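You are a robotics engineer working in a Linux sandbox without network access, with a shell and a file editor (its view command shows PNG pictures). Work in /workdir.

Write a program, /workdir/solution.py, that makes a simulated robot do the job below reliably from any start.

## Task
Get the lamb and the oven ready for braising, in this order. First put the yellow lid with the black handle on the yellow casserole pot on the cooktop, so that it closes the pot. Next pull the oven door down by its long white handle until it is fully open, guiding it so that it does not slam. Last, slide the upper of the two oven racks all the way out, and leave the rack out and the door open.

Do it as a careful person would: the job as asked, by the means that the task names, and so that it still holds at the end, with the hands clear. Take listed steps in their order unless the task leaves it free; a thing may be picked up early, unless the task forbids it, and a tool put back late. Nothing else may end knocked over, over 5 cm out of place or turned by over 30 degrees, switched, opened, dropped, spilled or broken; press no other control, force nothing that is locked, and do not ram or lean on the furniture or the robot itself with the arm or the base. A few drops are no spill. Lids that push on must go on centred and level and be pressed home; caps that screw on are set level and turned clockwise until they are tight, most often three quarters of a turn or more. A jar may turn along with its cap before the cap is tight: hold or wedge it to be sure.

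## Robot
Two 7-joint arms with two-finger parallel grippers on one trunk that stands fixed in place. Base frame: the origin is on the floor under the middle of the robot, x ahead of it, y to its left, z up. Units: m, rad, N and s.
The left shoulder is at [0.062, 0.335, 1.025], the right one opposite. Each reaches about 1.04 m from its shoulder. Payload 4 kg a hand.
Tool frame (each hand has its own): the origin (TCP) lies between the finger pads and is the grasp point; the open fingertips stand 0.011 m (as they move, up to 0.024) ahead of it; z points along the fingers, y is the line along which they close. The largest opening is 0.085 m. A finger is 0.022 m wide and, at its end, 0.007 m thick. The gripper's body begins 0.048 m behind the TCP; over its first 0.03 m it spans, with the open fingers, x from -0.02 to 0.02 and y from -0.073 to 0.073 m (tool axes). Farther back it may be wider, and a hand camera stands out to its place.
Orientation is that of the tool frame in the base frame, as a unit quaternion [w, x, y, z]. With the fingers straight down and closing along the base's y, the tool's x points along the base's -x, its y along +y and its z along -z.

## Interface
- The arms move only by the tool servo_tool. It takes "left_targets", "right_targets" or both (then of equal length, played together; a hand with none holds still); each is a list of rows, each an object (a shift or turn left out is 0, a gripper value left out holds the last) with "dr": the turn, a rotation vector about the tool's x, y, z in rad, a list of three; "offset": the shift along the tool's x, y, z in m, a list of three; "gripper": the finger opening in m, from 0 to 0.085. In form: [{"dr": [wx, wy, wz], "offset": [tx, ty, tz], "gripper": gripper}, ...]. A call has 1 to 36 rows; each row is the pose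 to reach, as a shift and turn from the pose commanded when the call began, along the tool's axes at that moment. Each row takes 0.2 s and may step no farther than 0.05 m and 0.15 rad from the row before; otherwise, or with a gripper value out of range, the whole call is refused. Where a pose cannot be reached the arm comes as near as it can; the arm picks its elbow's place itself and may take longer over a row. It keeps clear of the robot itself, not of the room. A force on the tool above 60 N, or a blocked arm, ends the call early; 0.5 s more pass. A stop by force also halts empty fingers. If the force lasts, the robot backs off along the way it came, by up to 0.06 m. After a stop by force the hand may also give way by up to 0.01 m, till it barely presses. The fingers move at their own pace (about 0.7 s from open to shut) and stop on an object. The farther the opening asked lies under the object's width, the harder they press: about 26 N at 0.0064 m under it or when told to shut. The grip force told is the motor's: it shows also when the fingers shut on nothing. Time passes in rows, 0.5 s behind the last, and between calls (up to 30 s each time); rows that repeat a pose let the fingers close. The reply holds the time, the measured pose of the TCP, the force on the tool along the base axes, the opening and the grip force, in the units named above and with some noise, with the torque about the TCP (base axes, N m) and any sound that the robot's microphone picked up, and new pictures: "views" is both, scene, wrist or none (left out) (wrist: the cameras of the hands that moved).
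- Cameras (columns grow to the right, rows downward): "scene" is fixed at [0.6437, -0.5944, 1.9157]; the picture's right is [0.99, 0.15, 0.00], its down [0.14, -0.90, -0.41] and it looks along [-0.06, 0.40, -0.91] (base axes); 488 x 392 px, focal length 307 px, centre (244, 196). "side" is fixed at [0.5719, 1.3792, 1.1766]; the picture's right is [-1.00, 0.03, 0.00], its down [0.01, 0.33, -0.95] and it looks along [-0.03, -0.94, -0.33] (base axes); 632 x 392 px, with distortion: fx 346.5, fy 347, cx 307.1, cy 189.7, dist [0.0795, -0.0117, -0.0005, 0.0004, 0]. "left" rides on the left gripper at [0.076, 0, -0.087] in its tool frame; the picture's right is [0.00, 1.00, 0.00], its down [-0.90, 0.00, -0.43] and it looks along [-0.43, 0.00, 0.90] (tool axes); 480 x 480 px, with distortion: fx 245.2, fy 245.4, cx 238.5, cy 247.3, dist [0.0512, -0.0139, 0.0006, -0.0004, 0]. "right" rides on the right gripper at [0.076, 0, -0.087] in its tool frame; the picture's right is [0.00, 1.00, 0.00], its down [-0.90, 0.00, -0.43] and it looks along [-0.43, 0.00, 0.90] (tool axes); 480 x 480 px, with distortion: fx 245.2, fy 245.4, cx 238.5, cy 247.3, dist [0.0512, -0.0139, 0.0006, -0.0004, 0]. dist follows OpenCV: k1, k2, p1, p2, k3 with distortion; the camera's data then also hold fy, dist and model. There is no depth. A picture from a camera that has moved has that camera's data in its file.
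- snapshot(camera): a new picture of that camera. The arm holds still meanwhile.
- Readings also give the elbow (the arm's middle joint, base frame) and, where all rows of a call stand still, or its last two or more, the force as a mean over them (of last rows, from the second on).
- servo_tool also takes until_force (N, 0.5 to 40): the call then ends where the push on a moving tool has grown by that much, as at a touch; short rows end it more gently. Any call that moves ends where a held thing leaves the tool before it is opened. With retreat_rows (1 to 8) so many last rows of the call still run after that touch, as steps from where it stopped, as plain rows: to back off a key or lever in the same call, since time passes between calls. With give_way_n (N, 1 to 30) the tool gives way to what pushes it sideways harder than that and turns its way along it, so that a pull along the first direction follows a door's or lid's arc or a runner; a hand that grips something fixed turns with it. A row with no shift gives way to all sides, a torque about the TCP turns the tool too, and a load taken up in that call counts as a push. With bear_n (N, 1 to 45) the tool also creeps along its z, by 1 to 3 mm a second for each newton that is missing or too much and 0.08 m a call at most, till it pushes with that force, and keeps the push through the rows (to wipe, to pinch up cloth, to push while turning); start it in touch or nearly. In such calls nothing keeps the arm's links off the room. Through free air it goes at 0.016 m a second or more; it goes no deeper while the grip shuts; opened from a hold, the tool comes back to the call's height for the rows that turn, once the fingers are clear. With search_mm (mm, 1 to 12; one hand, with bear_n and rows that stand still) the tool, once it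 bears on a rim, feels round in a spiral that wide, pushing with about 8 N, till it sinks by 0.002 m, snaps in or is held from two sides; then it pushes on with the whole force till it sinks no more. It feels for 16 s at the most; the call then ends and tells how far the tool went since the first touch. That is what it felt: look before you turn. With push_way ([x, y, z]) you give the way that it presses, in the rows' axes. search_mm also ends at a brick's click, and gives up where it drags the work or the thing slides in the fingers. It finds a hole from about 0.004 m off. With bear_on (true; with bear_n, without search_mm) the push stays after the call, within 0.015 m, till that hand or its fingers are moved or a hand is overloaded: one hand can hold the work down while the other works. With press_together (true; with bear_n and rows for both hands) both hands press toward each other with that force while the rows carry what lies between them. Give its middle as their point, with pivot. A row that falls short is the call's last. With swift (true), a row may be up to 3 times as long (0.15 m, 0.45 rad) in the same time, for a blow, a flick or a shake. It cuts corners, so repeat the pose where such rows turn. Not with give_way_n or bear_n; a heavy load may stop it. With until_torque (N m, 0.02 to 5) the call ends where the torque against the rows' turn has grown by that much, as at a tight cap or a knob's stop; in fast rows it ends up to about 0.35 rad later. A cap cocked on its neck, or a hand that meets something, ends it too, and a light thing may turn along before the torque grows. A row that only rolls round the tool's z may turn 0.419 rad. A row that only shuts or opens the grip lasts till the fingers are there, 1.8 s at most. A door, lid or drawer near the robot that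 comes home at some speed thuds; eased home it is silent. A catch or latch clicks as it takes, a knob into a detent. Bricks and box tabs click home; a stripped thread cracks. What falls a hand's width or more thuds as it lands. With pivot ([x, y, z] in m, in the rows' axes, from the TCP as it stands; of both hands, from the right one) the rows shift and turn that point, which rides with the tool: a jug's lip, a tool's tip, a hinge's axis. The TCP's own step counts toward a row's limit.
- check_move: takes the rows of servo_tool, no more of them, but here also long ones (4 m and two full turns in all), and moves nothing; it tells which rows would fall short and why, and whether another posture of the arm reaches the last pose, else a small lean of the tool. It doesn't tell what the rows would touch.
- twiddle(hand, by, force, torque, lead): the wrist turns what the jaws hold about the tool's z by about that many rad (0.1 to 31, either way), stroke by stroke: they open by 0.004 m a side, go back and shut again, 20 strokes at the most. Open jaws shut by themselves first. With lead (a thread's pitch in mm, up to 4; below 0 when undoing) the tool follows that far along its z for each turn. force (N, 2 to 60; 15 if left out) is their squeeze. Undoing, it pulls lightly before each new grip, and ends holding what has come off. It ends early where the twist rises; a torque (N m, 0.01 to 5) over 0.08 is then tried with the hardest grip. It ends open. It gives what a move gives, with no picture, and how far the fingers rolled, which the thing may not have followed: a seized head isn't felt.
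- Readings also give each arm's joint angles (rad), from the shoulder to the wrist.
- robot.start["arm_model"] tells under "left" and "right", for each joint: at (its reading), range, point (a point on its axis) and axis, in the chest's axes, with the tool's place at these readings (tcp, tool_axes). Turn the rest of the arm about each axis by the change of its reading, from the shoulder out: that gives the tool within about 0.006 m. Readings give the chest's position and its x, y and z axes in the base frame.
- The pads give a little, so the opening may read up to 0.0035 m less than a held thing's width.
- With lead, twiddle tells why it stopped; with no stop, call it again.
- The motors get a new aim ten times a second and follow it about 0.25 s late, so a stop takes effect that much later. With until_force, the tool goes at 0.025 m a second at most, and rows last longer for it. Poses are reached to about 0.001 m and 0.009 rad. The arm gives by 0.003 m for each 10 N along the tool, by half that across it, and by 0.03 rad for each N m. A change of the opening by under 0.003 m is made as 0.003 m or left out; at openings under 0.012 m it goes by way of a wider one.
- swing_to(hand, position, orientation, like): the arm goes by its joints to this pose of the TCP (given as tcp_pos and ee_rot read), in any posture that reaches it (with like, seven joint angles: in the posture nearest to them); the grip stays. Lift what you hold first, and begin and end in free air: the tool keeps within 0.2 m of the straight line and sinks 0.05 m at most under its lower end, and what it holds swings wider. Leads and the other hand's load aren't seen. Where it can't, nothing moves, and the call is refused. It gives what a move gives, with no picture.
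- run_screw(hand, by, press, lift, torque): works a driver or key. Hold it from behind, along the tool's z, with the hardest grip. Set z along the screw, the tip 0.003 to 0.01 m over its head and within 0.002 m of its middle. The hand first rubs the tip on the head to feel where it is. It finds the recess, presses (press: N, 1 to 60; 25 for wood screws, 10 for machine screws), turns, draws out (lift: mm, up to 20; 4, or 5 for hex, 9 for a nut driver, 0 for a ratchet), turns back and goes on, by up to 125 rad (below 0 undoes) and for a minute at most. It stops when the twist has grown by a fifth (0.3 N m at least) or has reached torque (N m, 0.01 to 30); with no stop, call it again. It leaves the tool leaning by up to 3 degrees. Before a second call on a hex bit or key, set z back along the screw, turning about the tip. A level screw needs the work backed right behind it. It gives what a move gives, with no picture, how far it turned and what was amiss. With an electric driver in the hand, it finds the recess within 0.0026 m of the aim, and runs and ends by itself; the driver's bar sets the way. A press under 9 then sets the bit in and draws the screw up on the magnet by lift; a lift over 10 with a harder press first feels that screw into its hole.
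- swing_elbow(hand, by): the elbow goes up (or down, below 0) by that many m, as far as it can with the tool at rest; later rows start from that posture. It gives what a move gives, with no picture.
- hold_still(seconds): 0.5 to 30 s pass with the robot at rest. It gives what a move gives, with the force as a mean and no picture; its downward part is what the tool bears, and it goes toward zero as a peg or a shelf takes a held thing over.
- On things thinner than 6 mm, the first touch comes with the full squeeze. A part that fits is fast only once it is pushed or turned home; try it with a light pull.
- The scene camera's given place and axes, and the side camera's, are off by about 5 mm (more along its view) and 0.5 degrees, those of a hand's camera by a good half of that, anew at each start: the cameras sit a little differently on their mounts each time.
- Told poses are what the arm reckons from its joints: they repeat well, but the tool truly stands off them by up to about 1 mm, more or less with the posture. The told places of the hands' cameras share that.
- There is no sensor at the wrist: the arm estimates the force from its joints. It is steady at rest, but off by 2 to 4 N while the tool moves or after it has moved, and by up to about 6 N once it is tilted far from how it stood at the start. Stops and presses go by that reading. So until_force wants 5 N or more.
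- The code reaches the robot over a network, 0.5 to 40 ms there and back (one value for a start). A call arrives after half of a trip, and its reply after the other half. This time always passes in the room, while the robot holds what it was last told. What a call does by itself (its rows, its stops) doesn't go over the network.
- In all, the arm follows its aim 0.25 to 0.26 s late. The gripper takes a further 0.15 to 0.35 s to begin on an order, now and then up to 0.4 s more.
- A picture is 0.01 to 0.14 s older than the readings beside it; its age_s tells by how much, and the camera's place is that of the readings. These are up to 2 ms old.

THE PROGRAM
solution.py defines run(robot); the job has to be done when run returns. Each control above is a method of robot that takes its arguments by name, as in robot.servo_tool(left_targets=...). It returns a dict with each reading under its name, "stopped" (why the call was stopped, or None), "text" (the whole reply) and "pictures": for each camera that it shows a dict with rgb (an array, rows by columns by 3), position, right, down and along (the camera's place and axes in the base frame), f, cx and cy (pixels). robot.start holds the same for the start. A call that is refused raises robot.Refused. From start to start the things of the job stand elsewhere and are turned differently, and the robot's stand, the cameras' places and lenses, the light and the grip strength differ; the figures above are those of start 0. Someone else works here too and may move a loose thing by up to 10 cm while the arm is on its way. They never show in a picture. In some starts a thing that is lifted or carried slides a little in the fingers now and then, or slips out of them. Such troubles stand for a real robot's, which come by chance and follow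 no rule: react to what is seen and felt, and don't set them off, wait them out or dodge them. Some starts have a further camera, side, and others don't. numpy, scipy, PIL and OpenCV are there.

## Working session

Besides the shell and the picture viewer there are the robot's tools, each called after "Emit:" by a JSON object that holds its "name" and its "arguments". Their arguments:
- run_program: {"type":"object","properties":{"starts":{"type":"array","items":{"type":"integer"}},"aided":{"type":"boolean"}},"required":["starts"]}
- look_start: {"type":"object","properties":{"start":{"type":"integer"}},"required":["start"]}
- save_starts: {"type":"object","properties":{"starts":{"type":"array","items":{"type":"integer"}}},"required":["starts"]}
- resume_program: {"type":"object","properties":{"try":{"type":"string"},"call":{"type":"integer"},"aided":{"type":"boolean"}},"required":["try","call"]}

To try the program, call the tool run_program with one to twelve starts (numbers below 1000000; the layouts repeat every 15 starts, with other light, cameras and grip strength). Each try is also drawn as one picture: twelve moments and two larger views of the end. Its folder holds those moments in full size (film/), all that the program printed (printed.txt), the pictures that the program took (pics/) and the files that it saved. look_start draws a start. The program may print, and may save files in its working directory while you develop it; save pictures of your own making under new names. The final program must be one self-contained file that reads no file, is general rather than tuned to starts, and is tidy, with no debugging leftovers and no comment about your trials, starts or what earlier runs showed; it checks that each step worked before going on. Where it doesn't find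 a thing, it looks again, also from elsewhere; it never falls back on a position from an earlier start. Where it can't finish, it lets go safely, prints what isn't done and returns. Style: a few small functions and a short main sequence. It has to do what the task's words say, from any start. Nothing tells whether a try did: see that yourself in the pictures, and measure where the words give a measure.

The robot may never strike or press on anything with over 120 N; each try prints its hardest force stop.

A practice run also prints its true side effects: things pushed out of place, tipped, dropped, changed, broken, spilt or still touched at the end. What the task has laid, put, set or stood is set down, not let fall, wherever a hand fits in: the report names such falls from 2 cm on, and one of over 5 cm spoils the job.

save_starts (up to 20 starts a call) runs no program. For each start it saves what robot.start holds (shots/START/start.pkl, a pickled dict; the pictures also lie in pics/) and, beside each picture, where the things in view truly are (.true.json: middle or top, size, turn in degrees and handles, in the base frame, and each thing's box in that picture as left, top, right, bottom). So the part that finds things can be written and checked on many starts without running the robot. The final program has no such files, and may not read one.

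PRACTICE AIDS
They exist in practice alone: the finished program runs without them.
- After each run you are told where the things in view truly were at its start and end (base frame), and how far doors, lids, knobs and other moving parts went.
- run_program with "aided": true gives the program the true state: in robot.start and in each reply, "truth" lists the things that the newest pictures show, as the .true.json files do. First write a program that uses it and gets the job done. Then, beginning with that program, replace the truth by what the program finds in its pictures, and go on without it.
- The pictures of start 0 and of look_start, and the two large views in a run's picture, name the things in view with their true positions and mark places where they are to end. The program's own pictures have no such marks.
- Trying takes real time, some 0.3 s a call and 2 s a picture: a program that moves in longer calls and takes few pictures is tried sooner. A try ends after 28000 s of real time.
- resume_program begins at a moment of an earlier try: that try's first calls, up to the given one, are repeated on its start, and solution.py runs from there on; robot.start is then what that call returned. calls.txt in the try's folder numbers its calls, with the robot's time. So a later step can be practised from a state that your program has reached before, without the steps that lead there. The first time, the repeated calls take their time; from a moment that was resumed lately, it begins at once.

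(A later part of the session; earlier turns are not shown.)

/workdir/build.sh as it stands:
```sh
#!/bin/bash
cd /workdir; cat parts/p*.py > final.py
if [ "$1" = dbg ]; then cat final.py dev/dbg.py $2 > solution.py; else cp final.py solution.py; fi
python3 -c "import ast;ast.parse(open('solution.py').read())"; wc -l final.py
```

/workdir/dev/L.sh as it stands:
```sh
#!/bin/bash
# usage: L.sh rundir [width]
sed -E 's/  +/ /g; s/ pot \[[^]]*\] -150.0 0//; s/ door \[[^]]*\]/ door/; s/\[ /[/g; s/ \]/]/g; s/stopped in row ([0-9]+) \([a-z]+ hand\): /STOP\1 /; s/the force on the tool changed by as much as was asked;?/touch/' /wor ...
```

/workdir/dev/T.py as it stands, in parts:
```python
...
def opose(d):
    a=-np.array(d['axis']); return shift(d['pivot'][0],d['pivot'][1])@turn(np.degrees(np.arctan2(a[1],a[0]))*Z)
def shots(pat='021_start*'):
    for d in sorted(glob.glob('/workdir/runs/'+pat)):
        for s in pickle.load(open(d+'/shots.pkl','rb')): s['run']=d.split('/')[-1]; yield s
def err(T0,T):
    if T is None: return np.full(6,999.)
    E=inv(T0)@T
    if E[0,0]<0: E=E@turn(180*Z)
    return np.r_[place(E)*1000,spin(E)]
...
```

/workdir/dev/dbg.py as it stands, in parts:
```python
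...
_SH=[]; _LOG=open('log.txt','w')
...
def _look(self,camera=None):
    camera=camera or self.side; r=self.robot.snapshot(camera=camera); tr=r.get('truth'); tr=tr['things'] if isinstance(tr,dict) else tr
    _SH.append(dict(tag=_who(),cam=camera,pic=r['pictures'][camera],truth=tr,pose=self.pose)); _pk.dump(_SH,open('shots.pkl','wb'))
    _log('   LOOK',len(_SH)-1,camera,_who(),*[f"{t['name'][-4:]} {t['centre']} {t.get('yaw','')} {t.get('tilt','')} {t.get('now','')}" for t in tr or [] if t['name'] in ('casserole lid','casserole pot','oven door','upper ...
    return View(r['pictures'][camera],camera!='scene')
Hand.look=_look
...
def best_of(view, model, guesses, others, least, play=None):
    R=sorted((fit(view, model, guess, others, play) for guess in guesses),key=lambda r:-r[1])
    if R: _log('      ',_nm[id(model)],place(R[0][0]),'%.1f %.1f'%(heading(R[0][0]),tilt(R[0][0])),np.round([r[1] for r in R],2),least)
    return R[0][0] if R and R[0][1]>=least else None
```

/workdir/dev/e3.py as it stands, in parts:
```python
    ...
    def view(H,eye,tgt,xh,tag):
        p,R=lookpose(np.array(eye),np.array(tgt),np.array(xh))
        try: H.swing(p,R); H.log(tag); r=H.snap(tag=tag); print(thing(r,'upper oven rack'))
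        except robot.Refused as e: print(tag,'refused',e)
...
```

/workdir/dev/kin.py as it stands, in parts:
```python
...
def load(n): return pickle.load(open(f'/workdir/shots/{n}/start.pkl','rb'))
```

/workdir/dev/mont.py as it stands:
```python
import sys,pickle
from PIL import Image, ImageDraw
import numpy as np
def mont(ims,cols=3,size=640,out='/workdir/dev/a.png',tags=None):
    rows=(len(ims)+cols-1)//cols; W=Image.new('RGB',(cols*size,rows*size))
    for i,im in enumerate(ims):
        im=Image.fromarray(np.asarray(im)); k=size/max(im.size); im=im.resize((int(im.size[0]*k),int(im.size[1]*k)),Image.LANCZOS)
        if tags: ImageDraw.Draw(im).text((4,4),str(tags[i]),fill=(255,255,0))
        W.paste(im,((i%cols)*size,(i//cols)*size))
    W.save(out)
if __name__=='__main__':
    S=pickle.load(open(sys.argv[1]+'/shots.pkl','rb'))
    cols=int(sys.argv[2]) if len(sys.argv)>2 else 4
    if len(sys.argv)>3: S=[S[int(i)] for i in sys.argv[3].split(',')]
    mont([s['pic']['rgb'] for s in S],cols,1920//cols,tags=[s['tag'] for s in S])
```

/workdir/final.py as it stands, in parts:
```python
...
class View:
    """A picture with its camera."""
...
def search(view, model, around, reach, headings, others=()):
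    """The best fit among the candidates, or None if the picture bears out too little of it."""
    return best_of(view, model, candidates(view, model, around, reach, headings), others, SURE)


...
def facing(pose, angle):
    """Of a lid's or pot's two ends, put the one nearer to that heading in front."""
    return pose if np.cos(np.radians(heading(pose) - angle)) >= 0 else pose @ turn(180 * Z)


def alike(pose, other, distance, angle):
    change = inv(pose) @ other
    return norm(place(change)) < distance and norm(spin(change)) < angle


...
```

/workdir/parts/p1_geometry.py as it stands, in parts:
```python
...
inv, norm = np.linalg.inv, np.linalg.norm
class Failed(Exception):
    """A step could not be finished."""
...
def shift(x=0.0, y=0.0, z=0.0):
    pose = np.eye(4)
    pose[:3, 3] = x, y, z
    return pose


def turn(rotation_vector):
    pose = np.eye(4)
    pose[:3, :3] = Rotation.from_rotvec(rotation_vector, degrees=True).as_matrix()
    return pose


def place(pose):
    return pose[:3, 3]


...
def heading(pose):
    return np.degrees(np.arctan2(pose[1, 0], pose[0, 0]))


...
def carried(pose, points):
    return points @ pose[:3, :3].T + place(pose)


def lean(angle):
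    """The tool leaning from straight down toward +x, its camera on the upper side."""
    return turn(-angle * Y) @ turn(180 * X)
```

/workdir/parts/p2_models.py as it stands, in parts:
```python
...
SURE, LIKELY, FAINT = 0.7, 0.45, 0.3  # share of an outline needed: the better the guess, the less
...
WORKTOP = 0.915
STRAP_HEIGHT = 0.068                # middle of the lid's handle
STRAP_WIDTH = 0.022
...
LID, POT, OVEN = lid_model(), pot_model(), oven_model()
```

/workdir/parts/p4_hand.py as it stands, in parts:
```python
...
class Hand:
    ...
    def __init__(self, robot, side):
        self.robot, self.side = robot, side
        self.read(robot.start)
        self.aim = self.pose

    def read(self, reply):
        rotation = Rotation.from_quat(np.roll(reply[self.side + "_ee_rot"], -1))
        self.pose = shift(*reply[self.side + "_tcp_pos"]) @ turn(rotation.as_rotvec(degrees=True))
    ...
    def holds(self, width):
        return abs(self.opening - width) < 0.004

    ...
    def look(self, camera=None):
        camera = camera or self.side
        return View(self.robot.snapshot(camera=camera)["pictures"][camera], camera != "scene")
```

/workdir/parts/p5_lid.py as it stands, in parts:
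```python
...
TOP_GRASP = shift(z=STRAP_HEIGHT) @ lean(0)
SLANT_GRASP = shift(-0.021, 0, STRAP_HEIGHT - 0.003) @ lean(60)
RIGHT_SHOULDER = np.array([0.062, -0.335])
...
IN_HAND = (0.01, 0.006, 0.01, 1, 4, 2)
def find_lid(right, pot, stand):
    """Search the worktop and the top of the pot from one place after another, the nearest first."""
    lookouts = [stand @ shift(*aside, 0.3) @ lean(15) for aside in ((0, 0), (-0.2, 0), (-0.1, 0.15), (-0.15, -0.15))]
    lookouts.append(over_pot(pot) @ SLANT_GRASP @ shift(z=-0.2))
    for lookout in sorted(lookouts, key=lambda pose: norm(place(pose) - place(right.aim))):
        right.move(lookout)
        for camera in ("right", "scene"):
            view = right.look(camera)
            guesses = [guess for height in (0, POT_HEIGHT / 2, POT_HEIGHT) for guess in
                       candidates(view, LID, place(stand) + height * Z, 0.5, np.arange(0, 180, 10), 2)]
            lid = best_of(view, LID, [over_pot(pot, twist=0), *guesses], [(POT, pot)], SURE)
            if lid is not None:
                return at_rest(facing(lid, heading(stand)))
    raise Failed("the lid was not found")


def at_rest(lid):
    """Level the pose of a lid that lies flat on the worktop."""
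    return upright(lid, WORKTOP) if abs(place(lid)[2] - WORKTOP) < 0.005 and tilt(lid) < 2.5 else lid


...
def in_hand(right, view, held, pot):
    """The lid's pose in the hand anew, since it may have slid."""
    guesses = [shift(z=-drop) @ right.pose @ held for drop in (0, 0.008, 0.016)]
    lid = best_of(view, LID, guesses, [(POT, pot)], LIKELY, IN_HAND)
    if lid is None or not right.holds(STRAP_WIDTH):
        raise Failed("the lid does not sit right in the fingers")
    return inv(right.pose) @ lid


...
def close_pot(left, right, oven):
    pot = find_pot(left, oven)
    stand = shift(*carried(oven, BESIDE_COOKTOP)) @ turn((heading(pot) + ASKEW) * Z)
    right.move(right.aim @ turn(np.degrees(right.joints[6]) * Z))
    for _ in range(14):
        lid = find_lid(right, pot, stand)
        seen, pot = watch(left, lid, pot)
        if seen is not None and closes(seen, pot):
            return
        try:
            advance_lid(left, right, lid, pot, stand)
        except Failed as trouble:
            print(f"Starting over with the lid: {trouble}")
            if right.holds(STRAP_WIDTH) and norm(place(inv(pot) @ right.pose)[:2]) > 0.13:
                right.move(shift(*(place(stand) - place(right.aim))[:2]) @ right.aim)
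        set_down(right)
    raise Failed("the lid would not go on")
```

Emit:
{"name": "run_program", "arguments": {"starts": [0,15,30,58], "aided": true}}

```text
start 0: the program ran to its end; ended at 191 s after 96 calls; force stops 0; side effects: none; picture: runs/030_start0/film.png
truly, at the start (base frame, m): casserole lid middle [0.435, -0.354, 0.952], turned 27.0 degrees; casserole pot middle [0.922, -0.38, 0.97], turned -150.0 degrees; oven door middle [0.834, 0.057, 0.516], turned to -0.0 degrees (shut 0.0, open 88.0); front right burner knob middle [0.597, -0.144, 0.848], turned to 0.0 degrees (shut 0.0, open 190.0)
truly, at the end (base frame, m): casserole lid middle [0.925, -0.378, 1.058], turned 30.0 degrees; casserole pot middle [0.923, -0.38, 0.97], turned -150.0 degrees; oven door middle [0.628, 0.262, 0.263], turned to 88.0 degrees (shut 0.0, open 88.0); upper oven rack middle [0.84, 0.051, 0.596], slid to 0.27 (shut 0.0, open 0.27); oven dial middle [0.816, 0.075, 0.848], turned to 0.0 degrees (shut 0.0, open 240.0); back right burner knob middle [0.667, -0.073, 0.848], turned to 0.0 degrees (shut 0.0, open 190.0); front right burner knob middle [0.597, -0.144, 0.848], turned to 0.0 degrees (shut 0.0, open 190.0); pink cutting board middle [0.636, -0.707, 0.922], turned -135.0 degrees; back left burner knob middle [0.964, 0.224, 0.848], turned to 0.0 degrees (shut 0.0, open 190.0)
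truly, parts that move: oven door turns from 0 (shut) to 88 (open) degrees: -0 at the start, -0 to 88 on the way, 88 at the end; front right burner knob turns from 0 (shut) to 190 (open) degrees: 0 at the start, 0 to 0 on the way, 0 at the end; oven dial turns from 0 (shut) to 240 (open) degrees: 0 at the start, 0 to 0 on the way, 0 at the end; back right burner knob turns from 0 (shut) to 190 (open) degrees: 0 at the start, 0 to 0 on the way, 0 at the end; back left burner knob turns from 0 (shut) to 190 (open) degrees: 0 at the start, 0 to 0 on the way, 0 at the end; front left burner knob turns from 0 (shut) to 190 (open) degrees: 0 at the start, 0 to 0 on the way, 0 at the end; top kitchen unit drawer slides from 0 (shut) to 635 (open) mm: 0 at the start, 0 to 0 on the way, 0 at the end; second kitchen unit drawer slides from 0 (shut) to 635 (open) mm: 0 at the start, 0 to 0 on the way, 0 at the end
Starting over with the lid: stopped in row 4 (right hand): the held thing left the tool; the commanded pose is now the measured one
Starting over with the lid: stopped in row 4 (right hand): the held thing left the tool; the commanded pose is now the measured one
Done: the pot is closed, the door is open and the upper rack is out.

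start 15: the program ran to its end; ended at 158 s after 72 calls; force stops 0; side effects: none; picture: runs/030_start15/film.png
truly, at the start (base frame, m): casserole lid middle [0.435, -0.354, 0.952], turned 27.0 degrees; casserole pot middle [0.922, -0.38, 0.97], turned -150.0 degrees; oven door middle [0.834, 0.057, 0.516], turned to -0.0 degrees (shut 0.0, open 88.0); front right burner knob middle [0.597, -0.144, 0.848], turned to 0.0 degrees (shut 0.0, open 190.0)
truly, at the end (base frame, m): casserole lid middle [0.922, -0.38, 1.058], turned 30.0 degrees; casserole pot middle [0.922, -0.38, 0.97], turned -150.0 degrees; oven door middle [0.628, 0.263, 0.263], turned to 88.0 degrees (shut 0.0, open 88.0); upper oven rack middle [0.84, 0.051, 0.596], slid to 0.27 (shut 0.0, open 0.27); oven dial middle [0.816, 0.075, 0.848], turned to 0.0 degrees (shut 0.0, open 240.0); back right burner knob middle [0.667, -0.073, 0.848], turned to 0.0 degrees (shut 0.0, open 190.0); front right burner knob middle [0.597, -0.144, 0.848], turned to 0.0 degrees (shut 0.0, open 190.0); pink cutting board middle [0.637, -0.707, 0.922], turned -135.0 degrees; back left burner knob middle [0.964, 0.224, 0.848], turned to 0.0 degrees (shut 0.0, open 190.0)
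truly, parts that move: oven door turns from 0 (shut) to 88 (open) degrees: -0 at the start, -0 to 88 on the way, 88 at the end; front right burner knob turns from 0 (shut) to 190 (open) degrees: 0 at the start, 0 to 0 on the way, 0 at the end; oven dial turns from 0 (shut) to 240 (open) degrees: 0 at the start, 0 to 0 on the way, 0 at the end; back left burner knob turns from 0 (shut) to 190 (open) degrees: 0 at the start, 0 to 0 on the way, 0 at the end; back right burner knob turns from 0 (shut) to 190 (open) degrees: 0 at the start, 0 to 0 on the way, 0 at the end; front left burner knob turns from 0 (shut) to 190 (open) degrees: 0 at the start, 0 to 0 on the way, 0 at the end; top kitchen unit drawer slides from 0 (shut) to 635 (open) mm: 0 at the start, 0 to 0 on the way, 0 at the end; second kitchen unit drawer slides from 0 (shut) to 635 (open) mm: 0 at the start, 0 to 0 on the way, 0 at the end
Done: the pot is closed, the door is open and the upper rack is out.

start 30: the program ran to its end; ended at 159 s after 76 calls; force stops 0; side effects: none; picture: runs/030_start30/film.png
truly, at the start (base frame, m): casserole lid middle [0.435, -0.354, 0.952], turned 27.0 degrees; casserole pot middle [0.922, -0.38, 0.97], turned -150.0 degrees; oven door middle [0.834, 0.057, 0.516], turned to -0.0 degrees (shut 0.0, open 88.0); front right burner knob middle [0.597, -0.144, 0.848], turned to 0.0 degrees (shut 0.0, open 190.0)
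truly, at the end (base frame, m): casserole lid middle [0.924, -0.378, 1.058], turned 29.0 degrees; casserole pot middle [0.923, -0.38, 0.97], turned -150.0 degrees; oven door middle [0.628, 0.263, 0.263], turned to 88.0 degrees (shut 0.0, open 88.0); upper oven rack middle [0.84, 0.051, 0.596], slid to 0.27 (shut 0.0, open 0.27); oven dial middle [0.816, 0.075, 0.848], turned to 0.0 degrees (shut 0.0, open 240.0); back right burner knob middle [0.667, -0.073, 0.848], turned to 0.0 degrees (shut 0.0, open 190.0); front right burner knob middle [0.597, -0.144, 0.848], turned to 0.0 degrees (shut 0.0, open 190.0); pink cutting board middle [0.637, -0.707, 0.922], turned -135.0 degrees; back left burner knob middle [0.964, 0.224, 0.848], turned to 0.0 degrees (shut 0.0, open 190.0)
truly, parts that move: oven door turns from 0 (shut) to 88 (open) degrees: -0 at the start, -0 to 88 on the way, 88 at the end; front right burner knob turns from 0 (shut) to 190 (open) degrees: 0 at the start, 0 to 0 on the way, 0 at the end; oven dial turns from 0 (shut) to 240 (open) degrees: 0 at the start, 0 to 0 on the way, 0 at the end; back left burner knob turns from 0 (shut) to 190 (open) degrees: 0 at the start, 0 to 0 on the way, 0 at the end; back right burner knob turns from 0 (shut) to 190 (open) degrees: 0 at the start, 0 to 0 on the way, 0 at the end; front left burner knob turns from 0 (shut) to 190 (open) degrees: 0 at the start, 0 to 0 on the way, 0 at the end; top kitchen unit drawer slides from 0 (shut) to 635 (open) mm: 0 at the start, 0 to 0 on the way, 0 at the end; second kitchen unit drawer slides from 0 (shut) to 635 (open) mm: 0 at the start, 0 to 0 on the way, 0 at the end
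Done: the pot is closed, the door is open and the upper rack is out.

start 58: the program ran to its end; ended at 265 s after 155 calls; force stops 0; side effects: none; picture: runs/030_start58/film.png
truly, at the start (base frame, m): casserole lid middle [0.561, -0.337, 0.952], turned -138.0 degrees; casserole pot middle [0.958, -0.344, 0.97], turned -150.0 degrees; oven door middle [0.869, 0.092, 0.516], turned to -0.0 degrees (shut 0.0, open 88.0); mushroom gills middle [0.383, -0.732, 0.958], turned -115.0 degrees; mushroom gills middle [0.371, -0.738, 0.958], turned -115.0 degrees; mushroom gills middle [0.401, -0.737, 0.958], turned -115.0 degrees; mushroom gills middle [0.361, -0.757, 0.958], turned -115.0 degrees; mushroom stem middle [0.389, -0.764, 0.969], turned -115.0 degrees; mushroom gills middle [0.417, -0.748, 0.958], turned -115.0 degrees; mushroom gills middle [0.358, -0.773, 0.958], turned -115.0 degrees; portobello mushroom middle [0.389, -0.764, 0.951], turned -115.0 degrees; mushroom gills middle [0.42, -0.761, 0.958], turned -115.0 degrees; mushroom gills middle [0.366, -0.784, 0.958], turned -115.0 degrees; mushroom gills middle [0.412, -0.781, 0.958], turned -115.0 degrees; mushroom gills middle [0.388, -0.794, 0.958], turned -115.0 degrees; mushroom gills middle [0.402, -0.793, 0.958], turned -115.0 degrees
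truly, at the end (base frame, m): casserole lid middle [0.96, -0.345, 1.058], turned -150.0 degrees; casserole pot middle [0.958, -0.344, 0.97], turned -150.0 degrees; oven door middle [0.663, 0.298, 0.263], turned to 88.0 degrees (shut 0.0, open 88.0); upper oven rack middle [0.875, 0.087, 0.596], slid to 0.2697 (shut 0.0, open 0.27); oven dial middle [0.851, 0.111, 0.848], turned to 0.0 degrees (shut 0.0, open 240.0); back right burner knob middle [0.703, -0.038, 0.848], turned to 0.0 degrees (shut 0.0, open 190.0); front right burner knob middle [0.632, -0.108, 0.848], turned to 0.0 degrees (shut 0.0, open 190.0); pink cutting board middle [0.672, -0.672, 0.922], turned -135.0 degrees; back left burner knob middle [1.0, 0.259, 0.848], turned to 0.0 degrees (shut 0.0, open 190.0)
truly, parts that move: oven door turns from 0 (shut) to 88 (open) degrees: -0 at the start, -0 to 88 on the way, 88 at the end; oven dial turns from 0 (shut) to 240 (open) degrees: 0 at the start, 0 to 0 on the way, 0 at the end; back right burner knob turns from 0 (shut) to 190 (open) degrees: 0 at the start, 0 to 0 on the way, 0 at the end; front right burner knob turns from 0 (shut) to 190 (open) degrees: 0 at the start, 0 to 0 on the way, 0 at the end; top kitchen unit drawer slides from 0 (shut) to 635 (open) mm: 0 at the start, 0 to 0 on the way, 0 at the end; second kitchen unit drawer slides from 0 (shut) to 635 (open) mm: 0 at the start, 0 to 0 on the way, 0 at the end; back left burner knob turns from 0 (shut) to 190 (open) degrees: 0 at the start, 0 to 0 on the way, 0 at the end; front left burner knob turns from 0 (shut) to 190 (open) degrees: 0 at the start, 0 to 0 on the way, 0 at the end
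Starting over with the lid: stopped in row 4 (right hand): the held thing left the tool; the commanded pose is now the measured one
Starting over with the lid: the lid does not sit right in the fingers
Starting over with the lid: stopped in row 5 (right hand): the held thing left the tool; the commanded pose is now the measured one
Starting over with the lid: stopped in row 6 (right hand): the held thing left the tool; the commanded pose is now the measured one
Starting over with the lid: the lid does not sit right in the fingers
Done: the pot is closed, the door is open and the upper rack is out.
```

```bash
cd /workdir; for s in 0 58; do dev/L.sh 030_start$s 170 | sed -E 's/ q=\[[^]]*\]//; s/; the commanded.*//; s/ door -0.0//' | grep -vE "take_lid p.*op=0.08|^ pot|watch|find_lid p|find_oven|^ oven|set_down p.*op=0.08" | awk '/LOOK.*take_lid/{getline; next} {print}' | sed -n '/take_lid/,/open_door/p' | cut -c1-120; echo; done
```

```text
 29.3 r take_lid p=[0.4329 -0.3531 0.9839] F=[3.1 -3.9 2.2] op=0.0216 
 30.5 r stand_lid p=[0.4309 -0.3503 1.0075] F=[0. 0.8 -17.] op=0.0216 
 33.0 r stand_lid p=[0.5558 -0.4431 1.0078] F=[1.8 -0.4 -15.4] op=0.0216 
 34.7 r set_down p=[0.5563 -0.4427 0.9921] F=[-0.3 0.2 -12.7] op=0.0216 STOP6 touch the 
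 LOOK 7 right find_lid lid [0.558, -0.443, 0.952] 17.0 0
 lid [0.5548 -0.4381 0.9163] -163.1 0.3 [0.98 0.98 0.98 0.98 0.26 0.18 0.] 0.7
 lid [0.558 -0.4388 0.9205] 16.5 0.9 [0.9] 0.3
 48.1 r take_lid p=[0.5363 -0.4472 0.9797] F=[2.7 -5.1 0.] op=0.0221 
 49.3 r bring_to_pot p=[0.5359 -0.4436 1.0715] F=[-0.5 0.9 -0.8] op=0.0 STOP4 the held thing left the tool
 LOOK 11 right find_lid lid [0.556, -0.442, 0.952] 16.0 0
 lid [0.5536 -0.4367 0.9158] 16.3 0.6 [0.98 0.98 0.98 0.98 0.29 0.18 0.] 0.7
 lid [0.5566 -0.4373 0.9204] 15.9 0.9 [0.92] 0.3
 65.4 r take_lid p=[0.5347 -0.4456 0.9807] F=[1.8 -2.9 2.4] op=0.0221 
 66.6 r bring_to_pot p=[0.534 -0.4424 1.0726] F=[1.3 0.9 -0.7] op=0.0 STOP4 the held thing left the tool
 LOOK 15 right find_lid lid [0.555, -0.435, 0.952] 16.0 0
 lid [0.5517 -0.4304 0.9168] 16.0 0.5 [0.99 0.99 0.99 0.99 0.4 0.27 0.] 0.7
 lid [0.5559 -0.4307 0.9204] 15.6 0.9 [0.95] 0.3
 81.1 r take_lid p=[0.5329 -0.439 0.9799] F=[1.5 -2.3 1.4] op=0.0221 
 83.6 r bring_to_pot p=[0.5333 -0.4358 1.1243] F=[0.1 -0.6 -15.] op=0.0221 
 LOOK 19 right bring_to_pot lid [0.556, -0.43, 1.094] 16.0 1
 lid [0.5547 -0.4245 1.058] 16.0 2.1 [0.68 0.67 0.67] 0.45
 86.1 r bring_to_pot p=[0.7387 -0.4847 1.1203] F=[-0.8 1.9 -14.6] op=0.0221 
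 lid [0.7626 -0.4781 1.0504] 19.3 1.6 [0.8] 0.3
 LOOK 21 right bring_to_pot lid [0.76, -0.48, 1.084] 19.0 1
 lid [0.7582 -0.4739 1.0469] 19.3 1.0 [0.64 0.63 0.63] 0.45
 91.6 r seat_lid p=[0.898 -0.3852 1.101] F=[-9.4 2.3 -10.3] op=0.0221 
 lid [0.9186 -0.3797 1.0301] 20.5 2.5 [0.73] 0.3
 93.8 r seat_lid p=[0.9057 -0.3873 1.0961] F=[-1.2 1.7 -6.] op=0.0221 
 95.0 r set_down p=[0.9057 -0.3873 1.0958] F=[2.2 1.4 -2.4] op=0.0221 STOP3 touch the 
 LOOK 23 right find_lid lid [0.925, -0.378, 1.058] 30.0 0
 lid [0.9257 -0.371 1.02] 29.1 0.4 [0.92 0.91 0.91 0.42 0.36 0.2 0.15] 0.7
 lid [0.926 -0.3777 1.0238] 29.3 0.5 [0.93] 0.3
 105.4 l open_door p=[0.5577 0.3343 1.1483] F=[0.5 1.7 1.5] op=0.0853 

 29.5 r take_lid p=[0.5083 -0.3479 0.9927] F=[1.7 1.6 2.6] op=0.0216 
 30.6 r stand_lid p=[0.5077 -0.3473 1.0162] F=[-0.4 -0.1 -17.4] op=0.0216 
 32.1 r stand_lid p=[0.5947 -0.4072 1.0182] F=[1.2 1.1 -0.5] op=0.0 STOP4 the held thing left the tool
 LOOK 9 right find_lid lid [0.559, -0.384, 0.952] -153.0 0
 lid [0.5603 -0.3832 0.9231] 26.6 1.2 [0.97 0.97 0.97 0.97 0.37 0.17 0.] 0.7
 lid [0.5603 -0.3821 0.9211] 26.7 1.1 [0.72] 0.3
 44.6 r take_lid p=[0.5606 -0.3826 0.9919] F=[0. -0.5 -0.7] op=0.0216 
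 45.8 r stand_lid p=[0.5597 -0.3821 1.0165] F=[-1.4 2.1 -15.7] op=0.0216 
 46.9 r stand_lid p=[0.5945 -0.407 1.0151] F=[0.7 1.9 -15.9] op=0.0216 
 48.8 r set_down p=[0.5944 -0.4077 0.9921] F=[-0.9 1.9 -11.7] op=0.0216 STOP7 touch the 
 LOOK 13 right find_lid lid [0.593, -0.409, 0.952] -164.0 0
 lid [0.5937 -0.4075 0.9241] 16.1 0.8 [0.98 0.98 0.98 0.98 0.37 0.35 0.] 0.7
 lid [0.5938 -0.4065 0.9212] 16.1 1.3 [0.85] 0.3
 64.2 r take_lid p=[0.5666 -0.4159 0.9857] F=[1.4 2.3 -2.1] op=0.022 
 66.7 r bring_to_pot p=[0.5667 -0.4141 1.1308] F=[-1.4 1.7 -17.7] op=0.022 
 LOOK 18 right bring_to_pot lid [0.587, -0.408, 1.088] -164.0 9
 lid [0.578 -0.4091 1.0572] 15.4 7.1 [0.52 0.51 0.51] 0.45
 69.6 r bring_to_pot p=[0.7732 -0.4433 1.1329] F=[-0.1 4. -16.7] op=0.022 
 lid [0.7872 -0.4361 1.0539] 20.6 11.6 [0.74] 0.3
 LOOK 20 right bring_to_pot lid [0.793, -0.436, 1.084] -160.0 12
 lid [0.7861 -0.4368 1.0437] 19.8 2.6 [0.31 0.29 0.12] 0.45
 71.9 r close_pot p=[0.5941 -0.4081 1.1363] F=[-2.5 2.1 -16.6] op=0.022 
 78.4 r set_down p=[0.5936 -0.4074 1.0024] F=[1.1 4.3 -12.] op=0.022 STOP30 touch the
 LOOK 21 right find_lid lid [0.62, -0.397, 0.952] -160.0 0
 lid [0.6207 -0.397 0.9239] 20.1 0.7 [0.98 0.98 0.98 0.98 0.37 0.15 0.] 0.7
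 lid [0.6206 -0.3946 0.9218] 19.7 1.4 [0.83] 0.3
 94.9 r take_lid p=[0.5961 -0.4058 0.9853] F=[0. -0.2 -0.6] op=0.022 
 96.2 r bring_to_pot p=[0.5962 -0.4038 1.0899] F=[-1.2 4.4 -1.9] op=0.0 STOP5 the held thing left the tool
 LOOK 26 right find_lid lid [0.613, -0.397, 0.952] -161.0 0
 lid [0.6135 -0.3966 0.9239] -161.4 0.8 [0.99 0.99 0.98 0.98 0.55 0.24 0.] 0.7
 lid [0.614 -0.3955 0.9209] 18.5 1.4 [0.83] 0.3
 112.2 r take_lid p=[0.5879 -0.4052 0.9864] F=[-1. 2.3 -0.9] op=0.022 
 114.2 r bring_to_pot p=[0.5879 -0.4048 1.133] F=[-0.4 2.7 -1.4] op=0.0 STOP6 the held thing left the tool
 LOOK 31 right find_lid lid [0.605, -0.399, 0.952] -159.0 0
 lid [0.6065 -0.3975 0.9237] -158.9 0.7 [0.98 0.98 0.98 0.98 0.68 0.23 0.] 0.7
 lid [0.6066 -0.3958 0.9216] 21.1 1.3 [0.85] 0.3
 129.8 r take_lid p=[0.5818 -0.4076 0.9866] F=[-1.8 1.3 -1.1] op=0.022 
 132.3 r bring_to_pot p=[0.5822 -0.4056 1.1312] F=[-0.8 3.2 -19.5] op=0.022 
 LOOK 36 right bring_to_pot lid [0.599, -0.399, 1.079] -159.0 12
 lid [0.6075 -0.3945 1.0417] 20.7 1.1 [0.18 0.16 0.12] 0.45
 133.1 r close_pot p=[0.5948 -0.4057 1.1309] F=[-0.1 1.3 -15.4] op=0.022 
 139.4 r set_down p=[0.5955 -0.4062 1.0039] F=[-0.4 3.6 -11.4] op=0.022 STOP29 touch the
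 LOOK 37 right find_lid lid [0.619, -0.397, 0.952] -159.0 0
 lid [0.6192 -0.397 0.9244] 20.8 0.6 [0.98 0.98 0.98 0.98 0.51 0.17 0.] 0.7
 lid [0.6196 -0.3942 0.9218] 20.4 1.4 [0.83] 0.3
 154.7 r take_lid p=[0.5938 -0.4065 0.985] F=[0.2 0. -0.4] op=0.022 
 157.2 r bring_to_pot p=[0.5939 -0.4047 1.1302] F=[-1.4 1.3 -16.6] op=0.022 
 LOOK 41 right bring_to_pot lid [0.615, -0.397, 1.092] -160.0 6
 lid [0.6069 -0.3983 1.0608] 19.5 5.1 [0.56 0.56 0.55] 0.45
 160.1 r bring_to_pot p=[0.7761 -0.4455 1.1287] F=[-0.7 3.1 -16.8] op=0.022 
 lid [0.7976 -0.4352 1.0598] 20.6 4.5 [0.69] 0.3
 LOOK 43 right bring_to_pot lid [0.799, -0.437, 1.091] -159.0 4
 lid [0.792 -0.4377 1.0597] 20.5 2.8 [0.48 0.47 0.47] 0.45
 165.2 r seat_lid p=[0.9376 -0.3531 1.0997] F=[-1.7 3. -10.7] op=0.022 
 lid [0.9655 -0.3432 1.0304] 19.3 0.5 [0.75] 0.3
 167.4 r seat_lid p=[0.9356 -0.3584 1.0984] F=[-1. 2.4 -8.4] op=0.022 
 170.7 r seat_lid p=[0.9363 -0.3585 1.0967] F=[1.7 3.2 -9.8] op=0.022 
 172.1 r set_down p=[0.936 -0.3585 1.0963] F=[1.2 4.1 -9.7] op=0.022 STOP5 touch the 
 LOOK 45 right find_lid lid [0.96, -0.345, 1.058] -150.0 0
 lid [0.9582 -0.3454 1.0269] 29.0 0.2 [0.92 0.92 0.91 0.38 0.22 0.19 0.16] 0.7
 lid [0.9623 -0.3448 1.0259] 29.1 0.7 [0.92] 0.3
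 181.6 l open_door p=[0.592 0.3703 1.1493] F=[-0.4 3.2 0.4] op=0.0853 
```

```bash
cd /workdir; python3 - <<'E'
s=open('parts/p5_lid.py').read()
def rep(a,b):
    global s
    assert s.count(a)==1,a
    s=s.replace(a,b)
rep('shift(-0.021, 0, STRAP_HEIGHT - 0.003) @ lean(60)','shift(-0.013, 0, STRAP_HEIGHT + 0.001) @ lean(60)')
rep('''            if lid is not None:
                return at_rest(facing(lid, heading(stand)))
''','''            if lid is None:
                continue
            if camera == "right":  # the worktop's height shows how far the camera is off along its view
                right.camera_error += place(at_rest(lid) - lid)[2] / view.picture["along"][2]
            return at_rest(facing(lid, heading(stand)))
''')
rep('abs(place(lid)[2] - WORKTOP) < 0.005 and','abs(place(lid)[2] - WORKTOP) < 0.016 and')
rep('''    guesses = [shift(z=-drop) @ right.pose @ held for drop in (0, 0.008, 0.016)]
    lid = best_of(view, LID, guesses, [(POT, pot)], LIKELY, IN_HAND)
    if lid is None or not right.holds(STRAP_WIDTH):
        raise Failed("the lid does not sit right in the fingers")
''','''    guesses = [shift(z=-drop) @ right.pose @ turn(angle * Y) @ held for drop in (0, 0.008) for angle in (0, -6, -12)]
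    lid = best_of(view, LID, guesses, [(POT, pot)], FAINT, IN_HAND)
    if lid is None or not right.holds(STRAP_WIDTH) or not alike(lid @ SLANT_GRASP, right.pose, 0.018, 12):
        raise Failed("the lid has slid too far in the fingers")
''')
rep('range(14)','range(30)')
open('parts/p5_lid.py','w').write(s)
s=open('parts/p4_hand.py').read()
rep('''        self.aim = self.pose

    def read''','''        self.aim = self.pose
        self.camera_error = 0.0

    def read''')
rep('''        camera = camera or self.side
        return View(self.robot.snapshot(camera=camera)["pictures"][camera], camera != "scene")
''','''        camera = camera or self.side
        picture = dict(self.robot.snapshot(camera=camera)["pictures"][camera])
        if camera == self.side:
            picture["position"] = picture["position"] + self.camera_error * np.array(picture["along"])
        return View(picture, camera == self.side)
''')
open('parts/p4_hand.py','w').write(s)
s=open('dev/dbg.py').read()
rep("""    return View(r['pictures'][camera],camera!='scene')""","""    p=dict(r['pictures'][camera])
    if camera==self.side: p['position']=p['position']+self.camera_error*np.array(p['along'])
    _SH[-1]['err']=self.camera_error
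    return View(p,camera!='scene')""")
open('dev/dbg.py','w').write(s)
E
python3 - <<'E'
exec(open('/workdir/dev/T.py').read())
# sign of the pitch guesses: nose (+x) must go down
G=shift(-0.013,0,0.069)@lean(60); print(carried(G@turn(-12*Y)@inv(G),np.array([0.14,0,0]))*1000)
# oven errors so far
for d in sorted(glob.glob('/workdir/runs/0[23][0167]_start*')):
    try: S=pickle.load(open(d+'/shots.pkl','rb'))
    except: continue
    if not S[0]['tag'].startswith('find_oven'): continue
    s=S[1]; th={t['name']:t for t in s['truth']}; O=opose(th['oven door']); v=View(s['pic'],True)
    o=search(v,OVEN,place(O),0.3,heading(O)+np.arange(-12,13,4)); raw=err(O@shift(z=.5),o@shift(z=.5)); print(d[-11:],'raw',raw)
E
```

```text
[122.3   0.  -30.3]
/026_start1 raw [-6.8  1.8 -0.9  0.3  0.  -0.1]
/027_start0 raw [-0.9 -2.5  1.   0.1  0.  -0.1]
027_start12 raw [-0.2 -3.7  3.6  0.2  0.  -0.2]
/027_start2 raw [ 0.4 -4.3 -3.   0.1  0.1  0.2]
/027_start3 raw [-7.8  2.8 -1.1  0.3  0.1 -0.1]
/027_start6 raw [-3.5  1.1  2.1  0.4  0.  -0.4]
/027_start9 raw [-2.9 -1.9  4.4  0.2  0.1 -0. ]
/030_start0 raw [-0.2 -2.1  0.6  0.2  0.  -0.1]
030_start15 raw [ 2.   0.3 -1.1  0.2  0.   0.3]
030_start30 raw [ 0.2 -2.2 -2.3 -0.  -0.1 -0.1]
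030_start58 raw [ 2.2 -3.3  1.9  0.1  0.1  0. ]
```

```bash
cd /workdir; ./build.sh dbg; cat > dev/S.py <<'E'
exec(open('/workdir/dev/T.py').read())
import re
for d in sorted(sum((glob.glob('/workdir/runs/'+p) for p in sys.argv[1:]),[]),key=lambda d:(d.split('_')[0],int(d.split('start')[-1]))):
    log=open(d+'/log.txt').read().split('\n'); S=pickle.load(open(d+'/shots.pkl','rb'))
    def rows(tag):
        out=[]
        for l in log:
            m=re.match(r'\s*([\d.]+) (\w) (\w+)\s+p=\[([^\]]*)\] F=\[([^\]]*)\] op=([\d.]+) q=\[([^\]]*)\](.*)',l)
            if m and m[3]==tag: out.append(dict(t=float(m[1]),p=np.array(m[4].split(),float),F=np.array(m[5].split(),float),op=float(m[6]),q=np.array(m[7].split(),float),s=m[8]))
        return out
    def fits(tag,what):
        out=[]
        for i,l in enumerate(log):
            if 'LOOK' in l and tag in l:
                for m in log[i+1:i+3]:
                    if m.strip().startswith(what+' '): out.append(re.findall(r'-?[\d.]+',m)); break
        return [np.array(o,float) for o in out]
    o=fits('find_oven','oven'); th={t['name']:t for t in S[1]['truth'] or []}
    e=err(opose(th['oven door']),shift(*o[-1][:2])@turn(o[-1][3]*Z)) if 'oven door' in th else None
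    seat=rows('seat_lid'); door=rows('pull_door'); rk=rows('pull_rack')
    print(d.split('/')[-1],'cam %.1f'%(1000*S[-3].get('err',0) if S[-3]['cam']=='right' else 1000*[s.get('err',0) for s in S if s['cam']=='right'][-1]),
      'oven sh',[x[5] for x in o],'inhand',[(int(x[4]),x[5]) for x in [[float(v) for v in y] for y in fits('bring_to_pot','lid')]],'potR',[float(x[5]) for x in fits('bring_to_pot','pot')],
      'seat',[(round((r['p'][2]-1.09)*1000,1).item(),round(float(norm(r['F'][:2])))) for r in seat],'q4 %.2f'%min([r['q'][3] for r in seat] or [9]),
      'doorF',[round(float(norm(r['F']))) for r in door[3:8]],'ease',[r['p'][2].item() for r in rows('ease_door_home')[1::3]],'rack',[r['p'][2].item() for r in rk[:1]],
      'notes',[l.split(']')[-1][:50] for l in log if 'sound' in l or 'reach' in l or 'REFUSED' in l or 'limit' in l or 'blocked' in l])
E
```

```text
744 final.py
```

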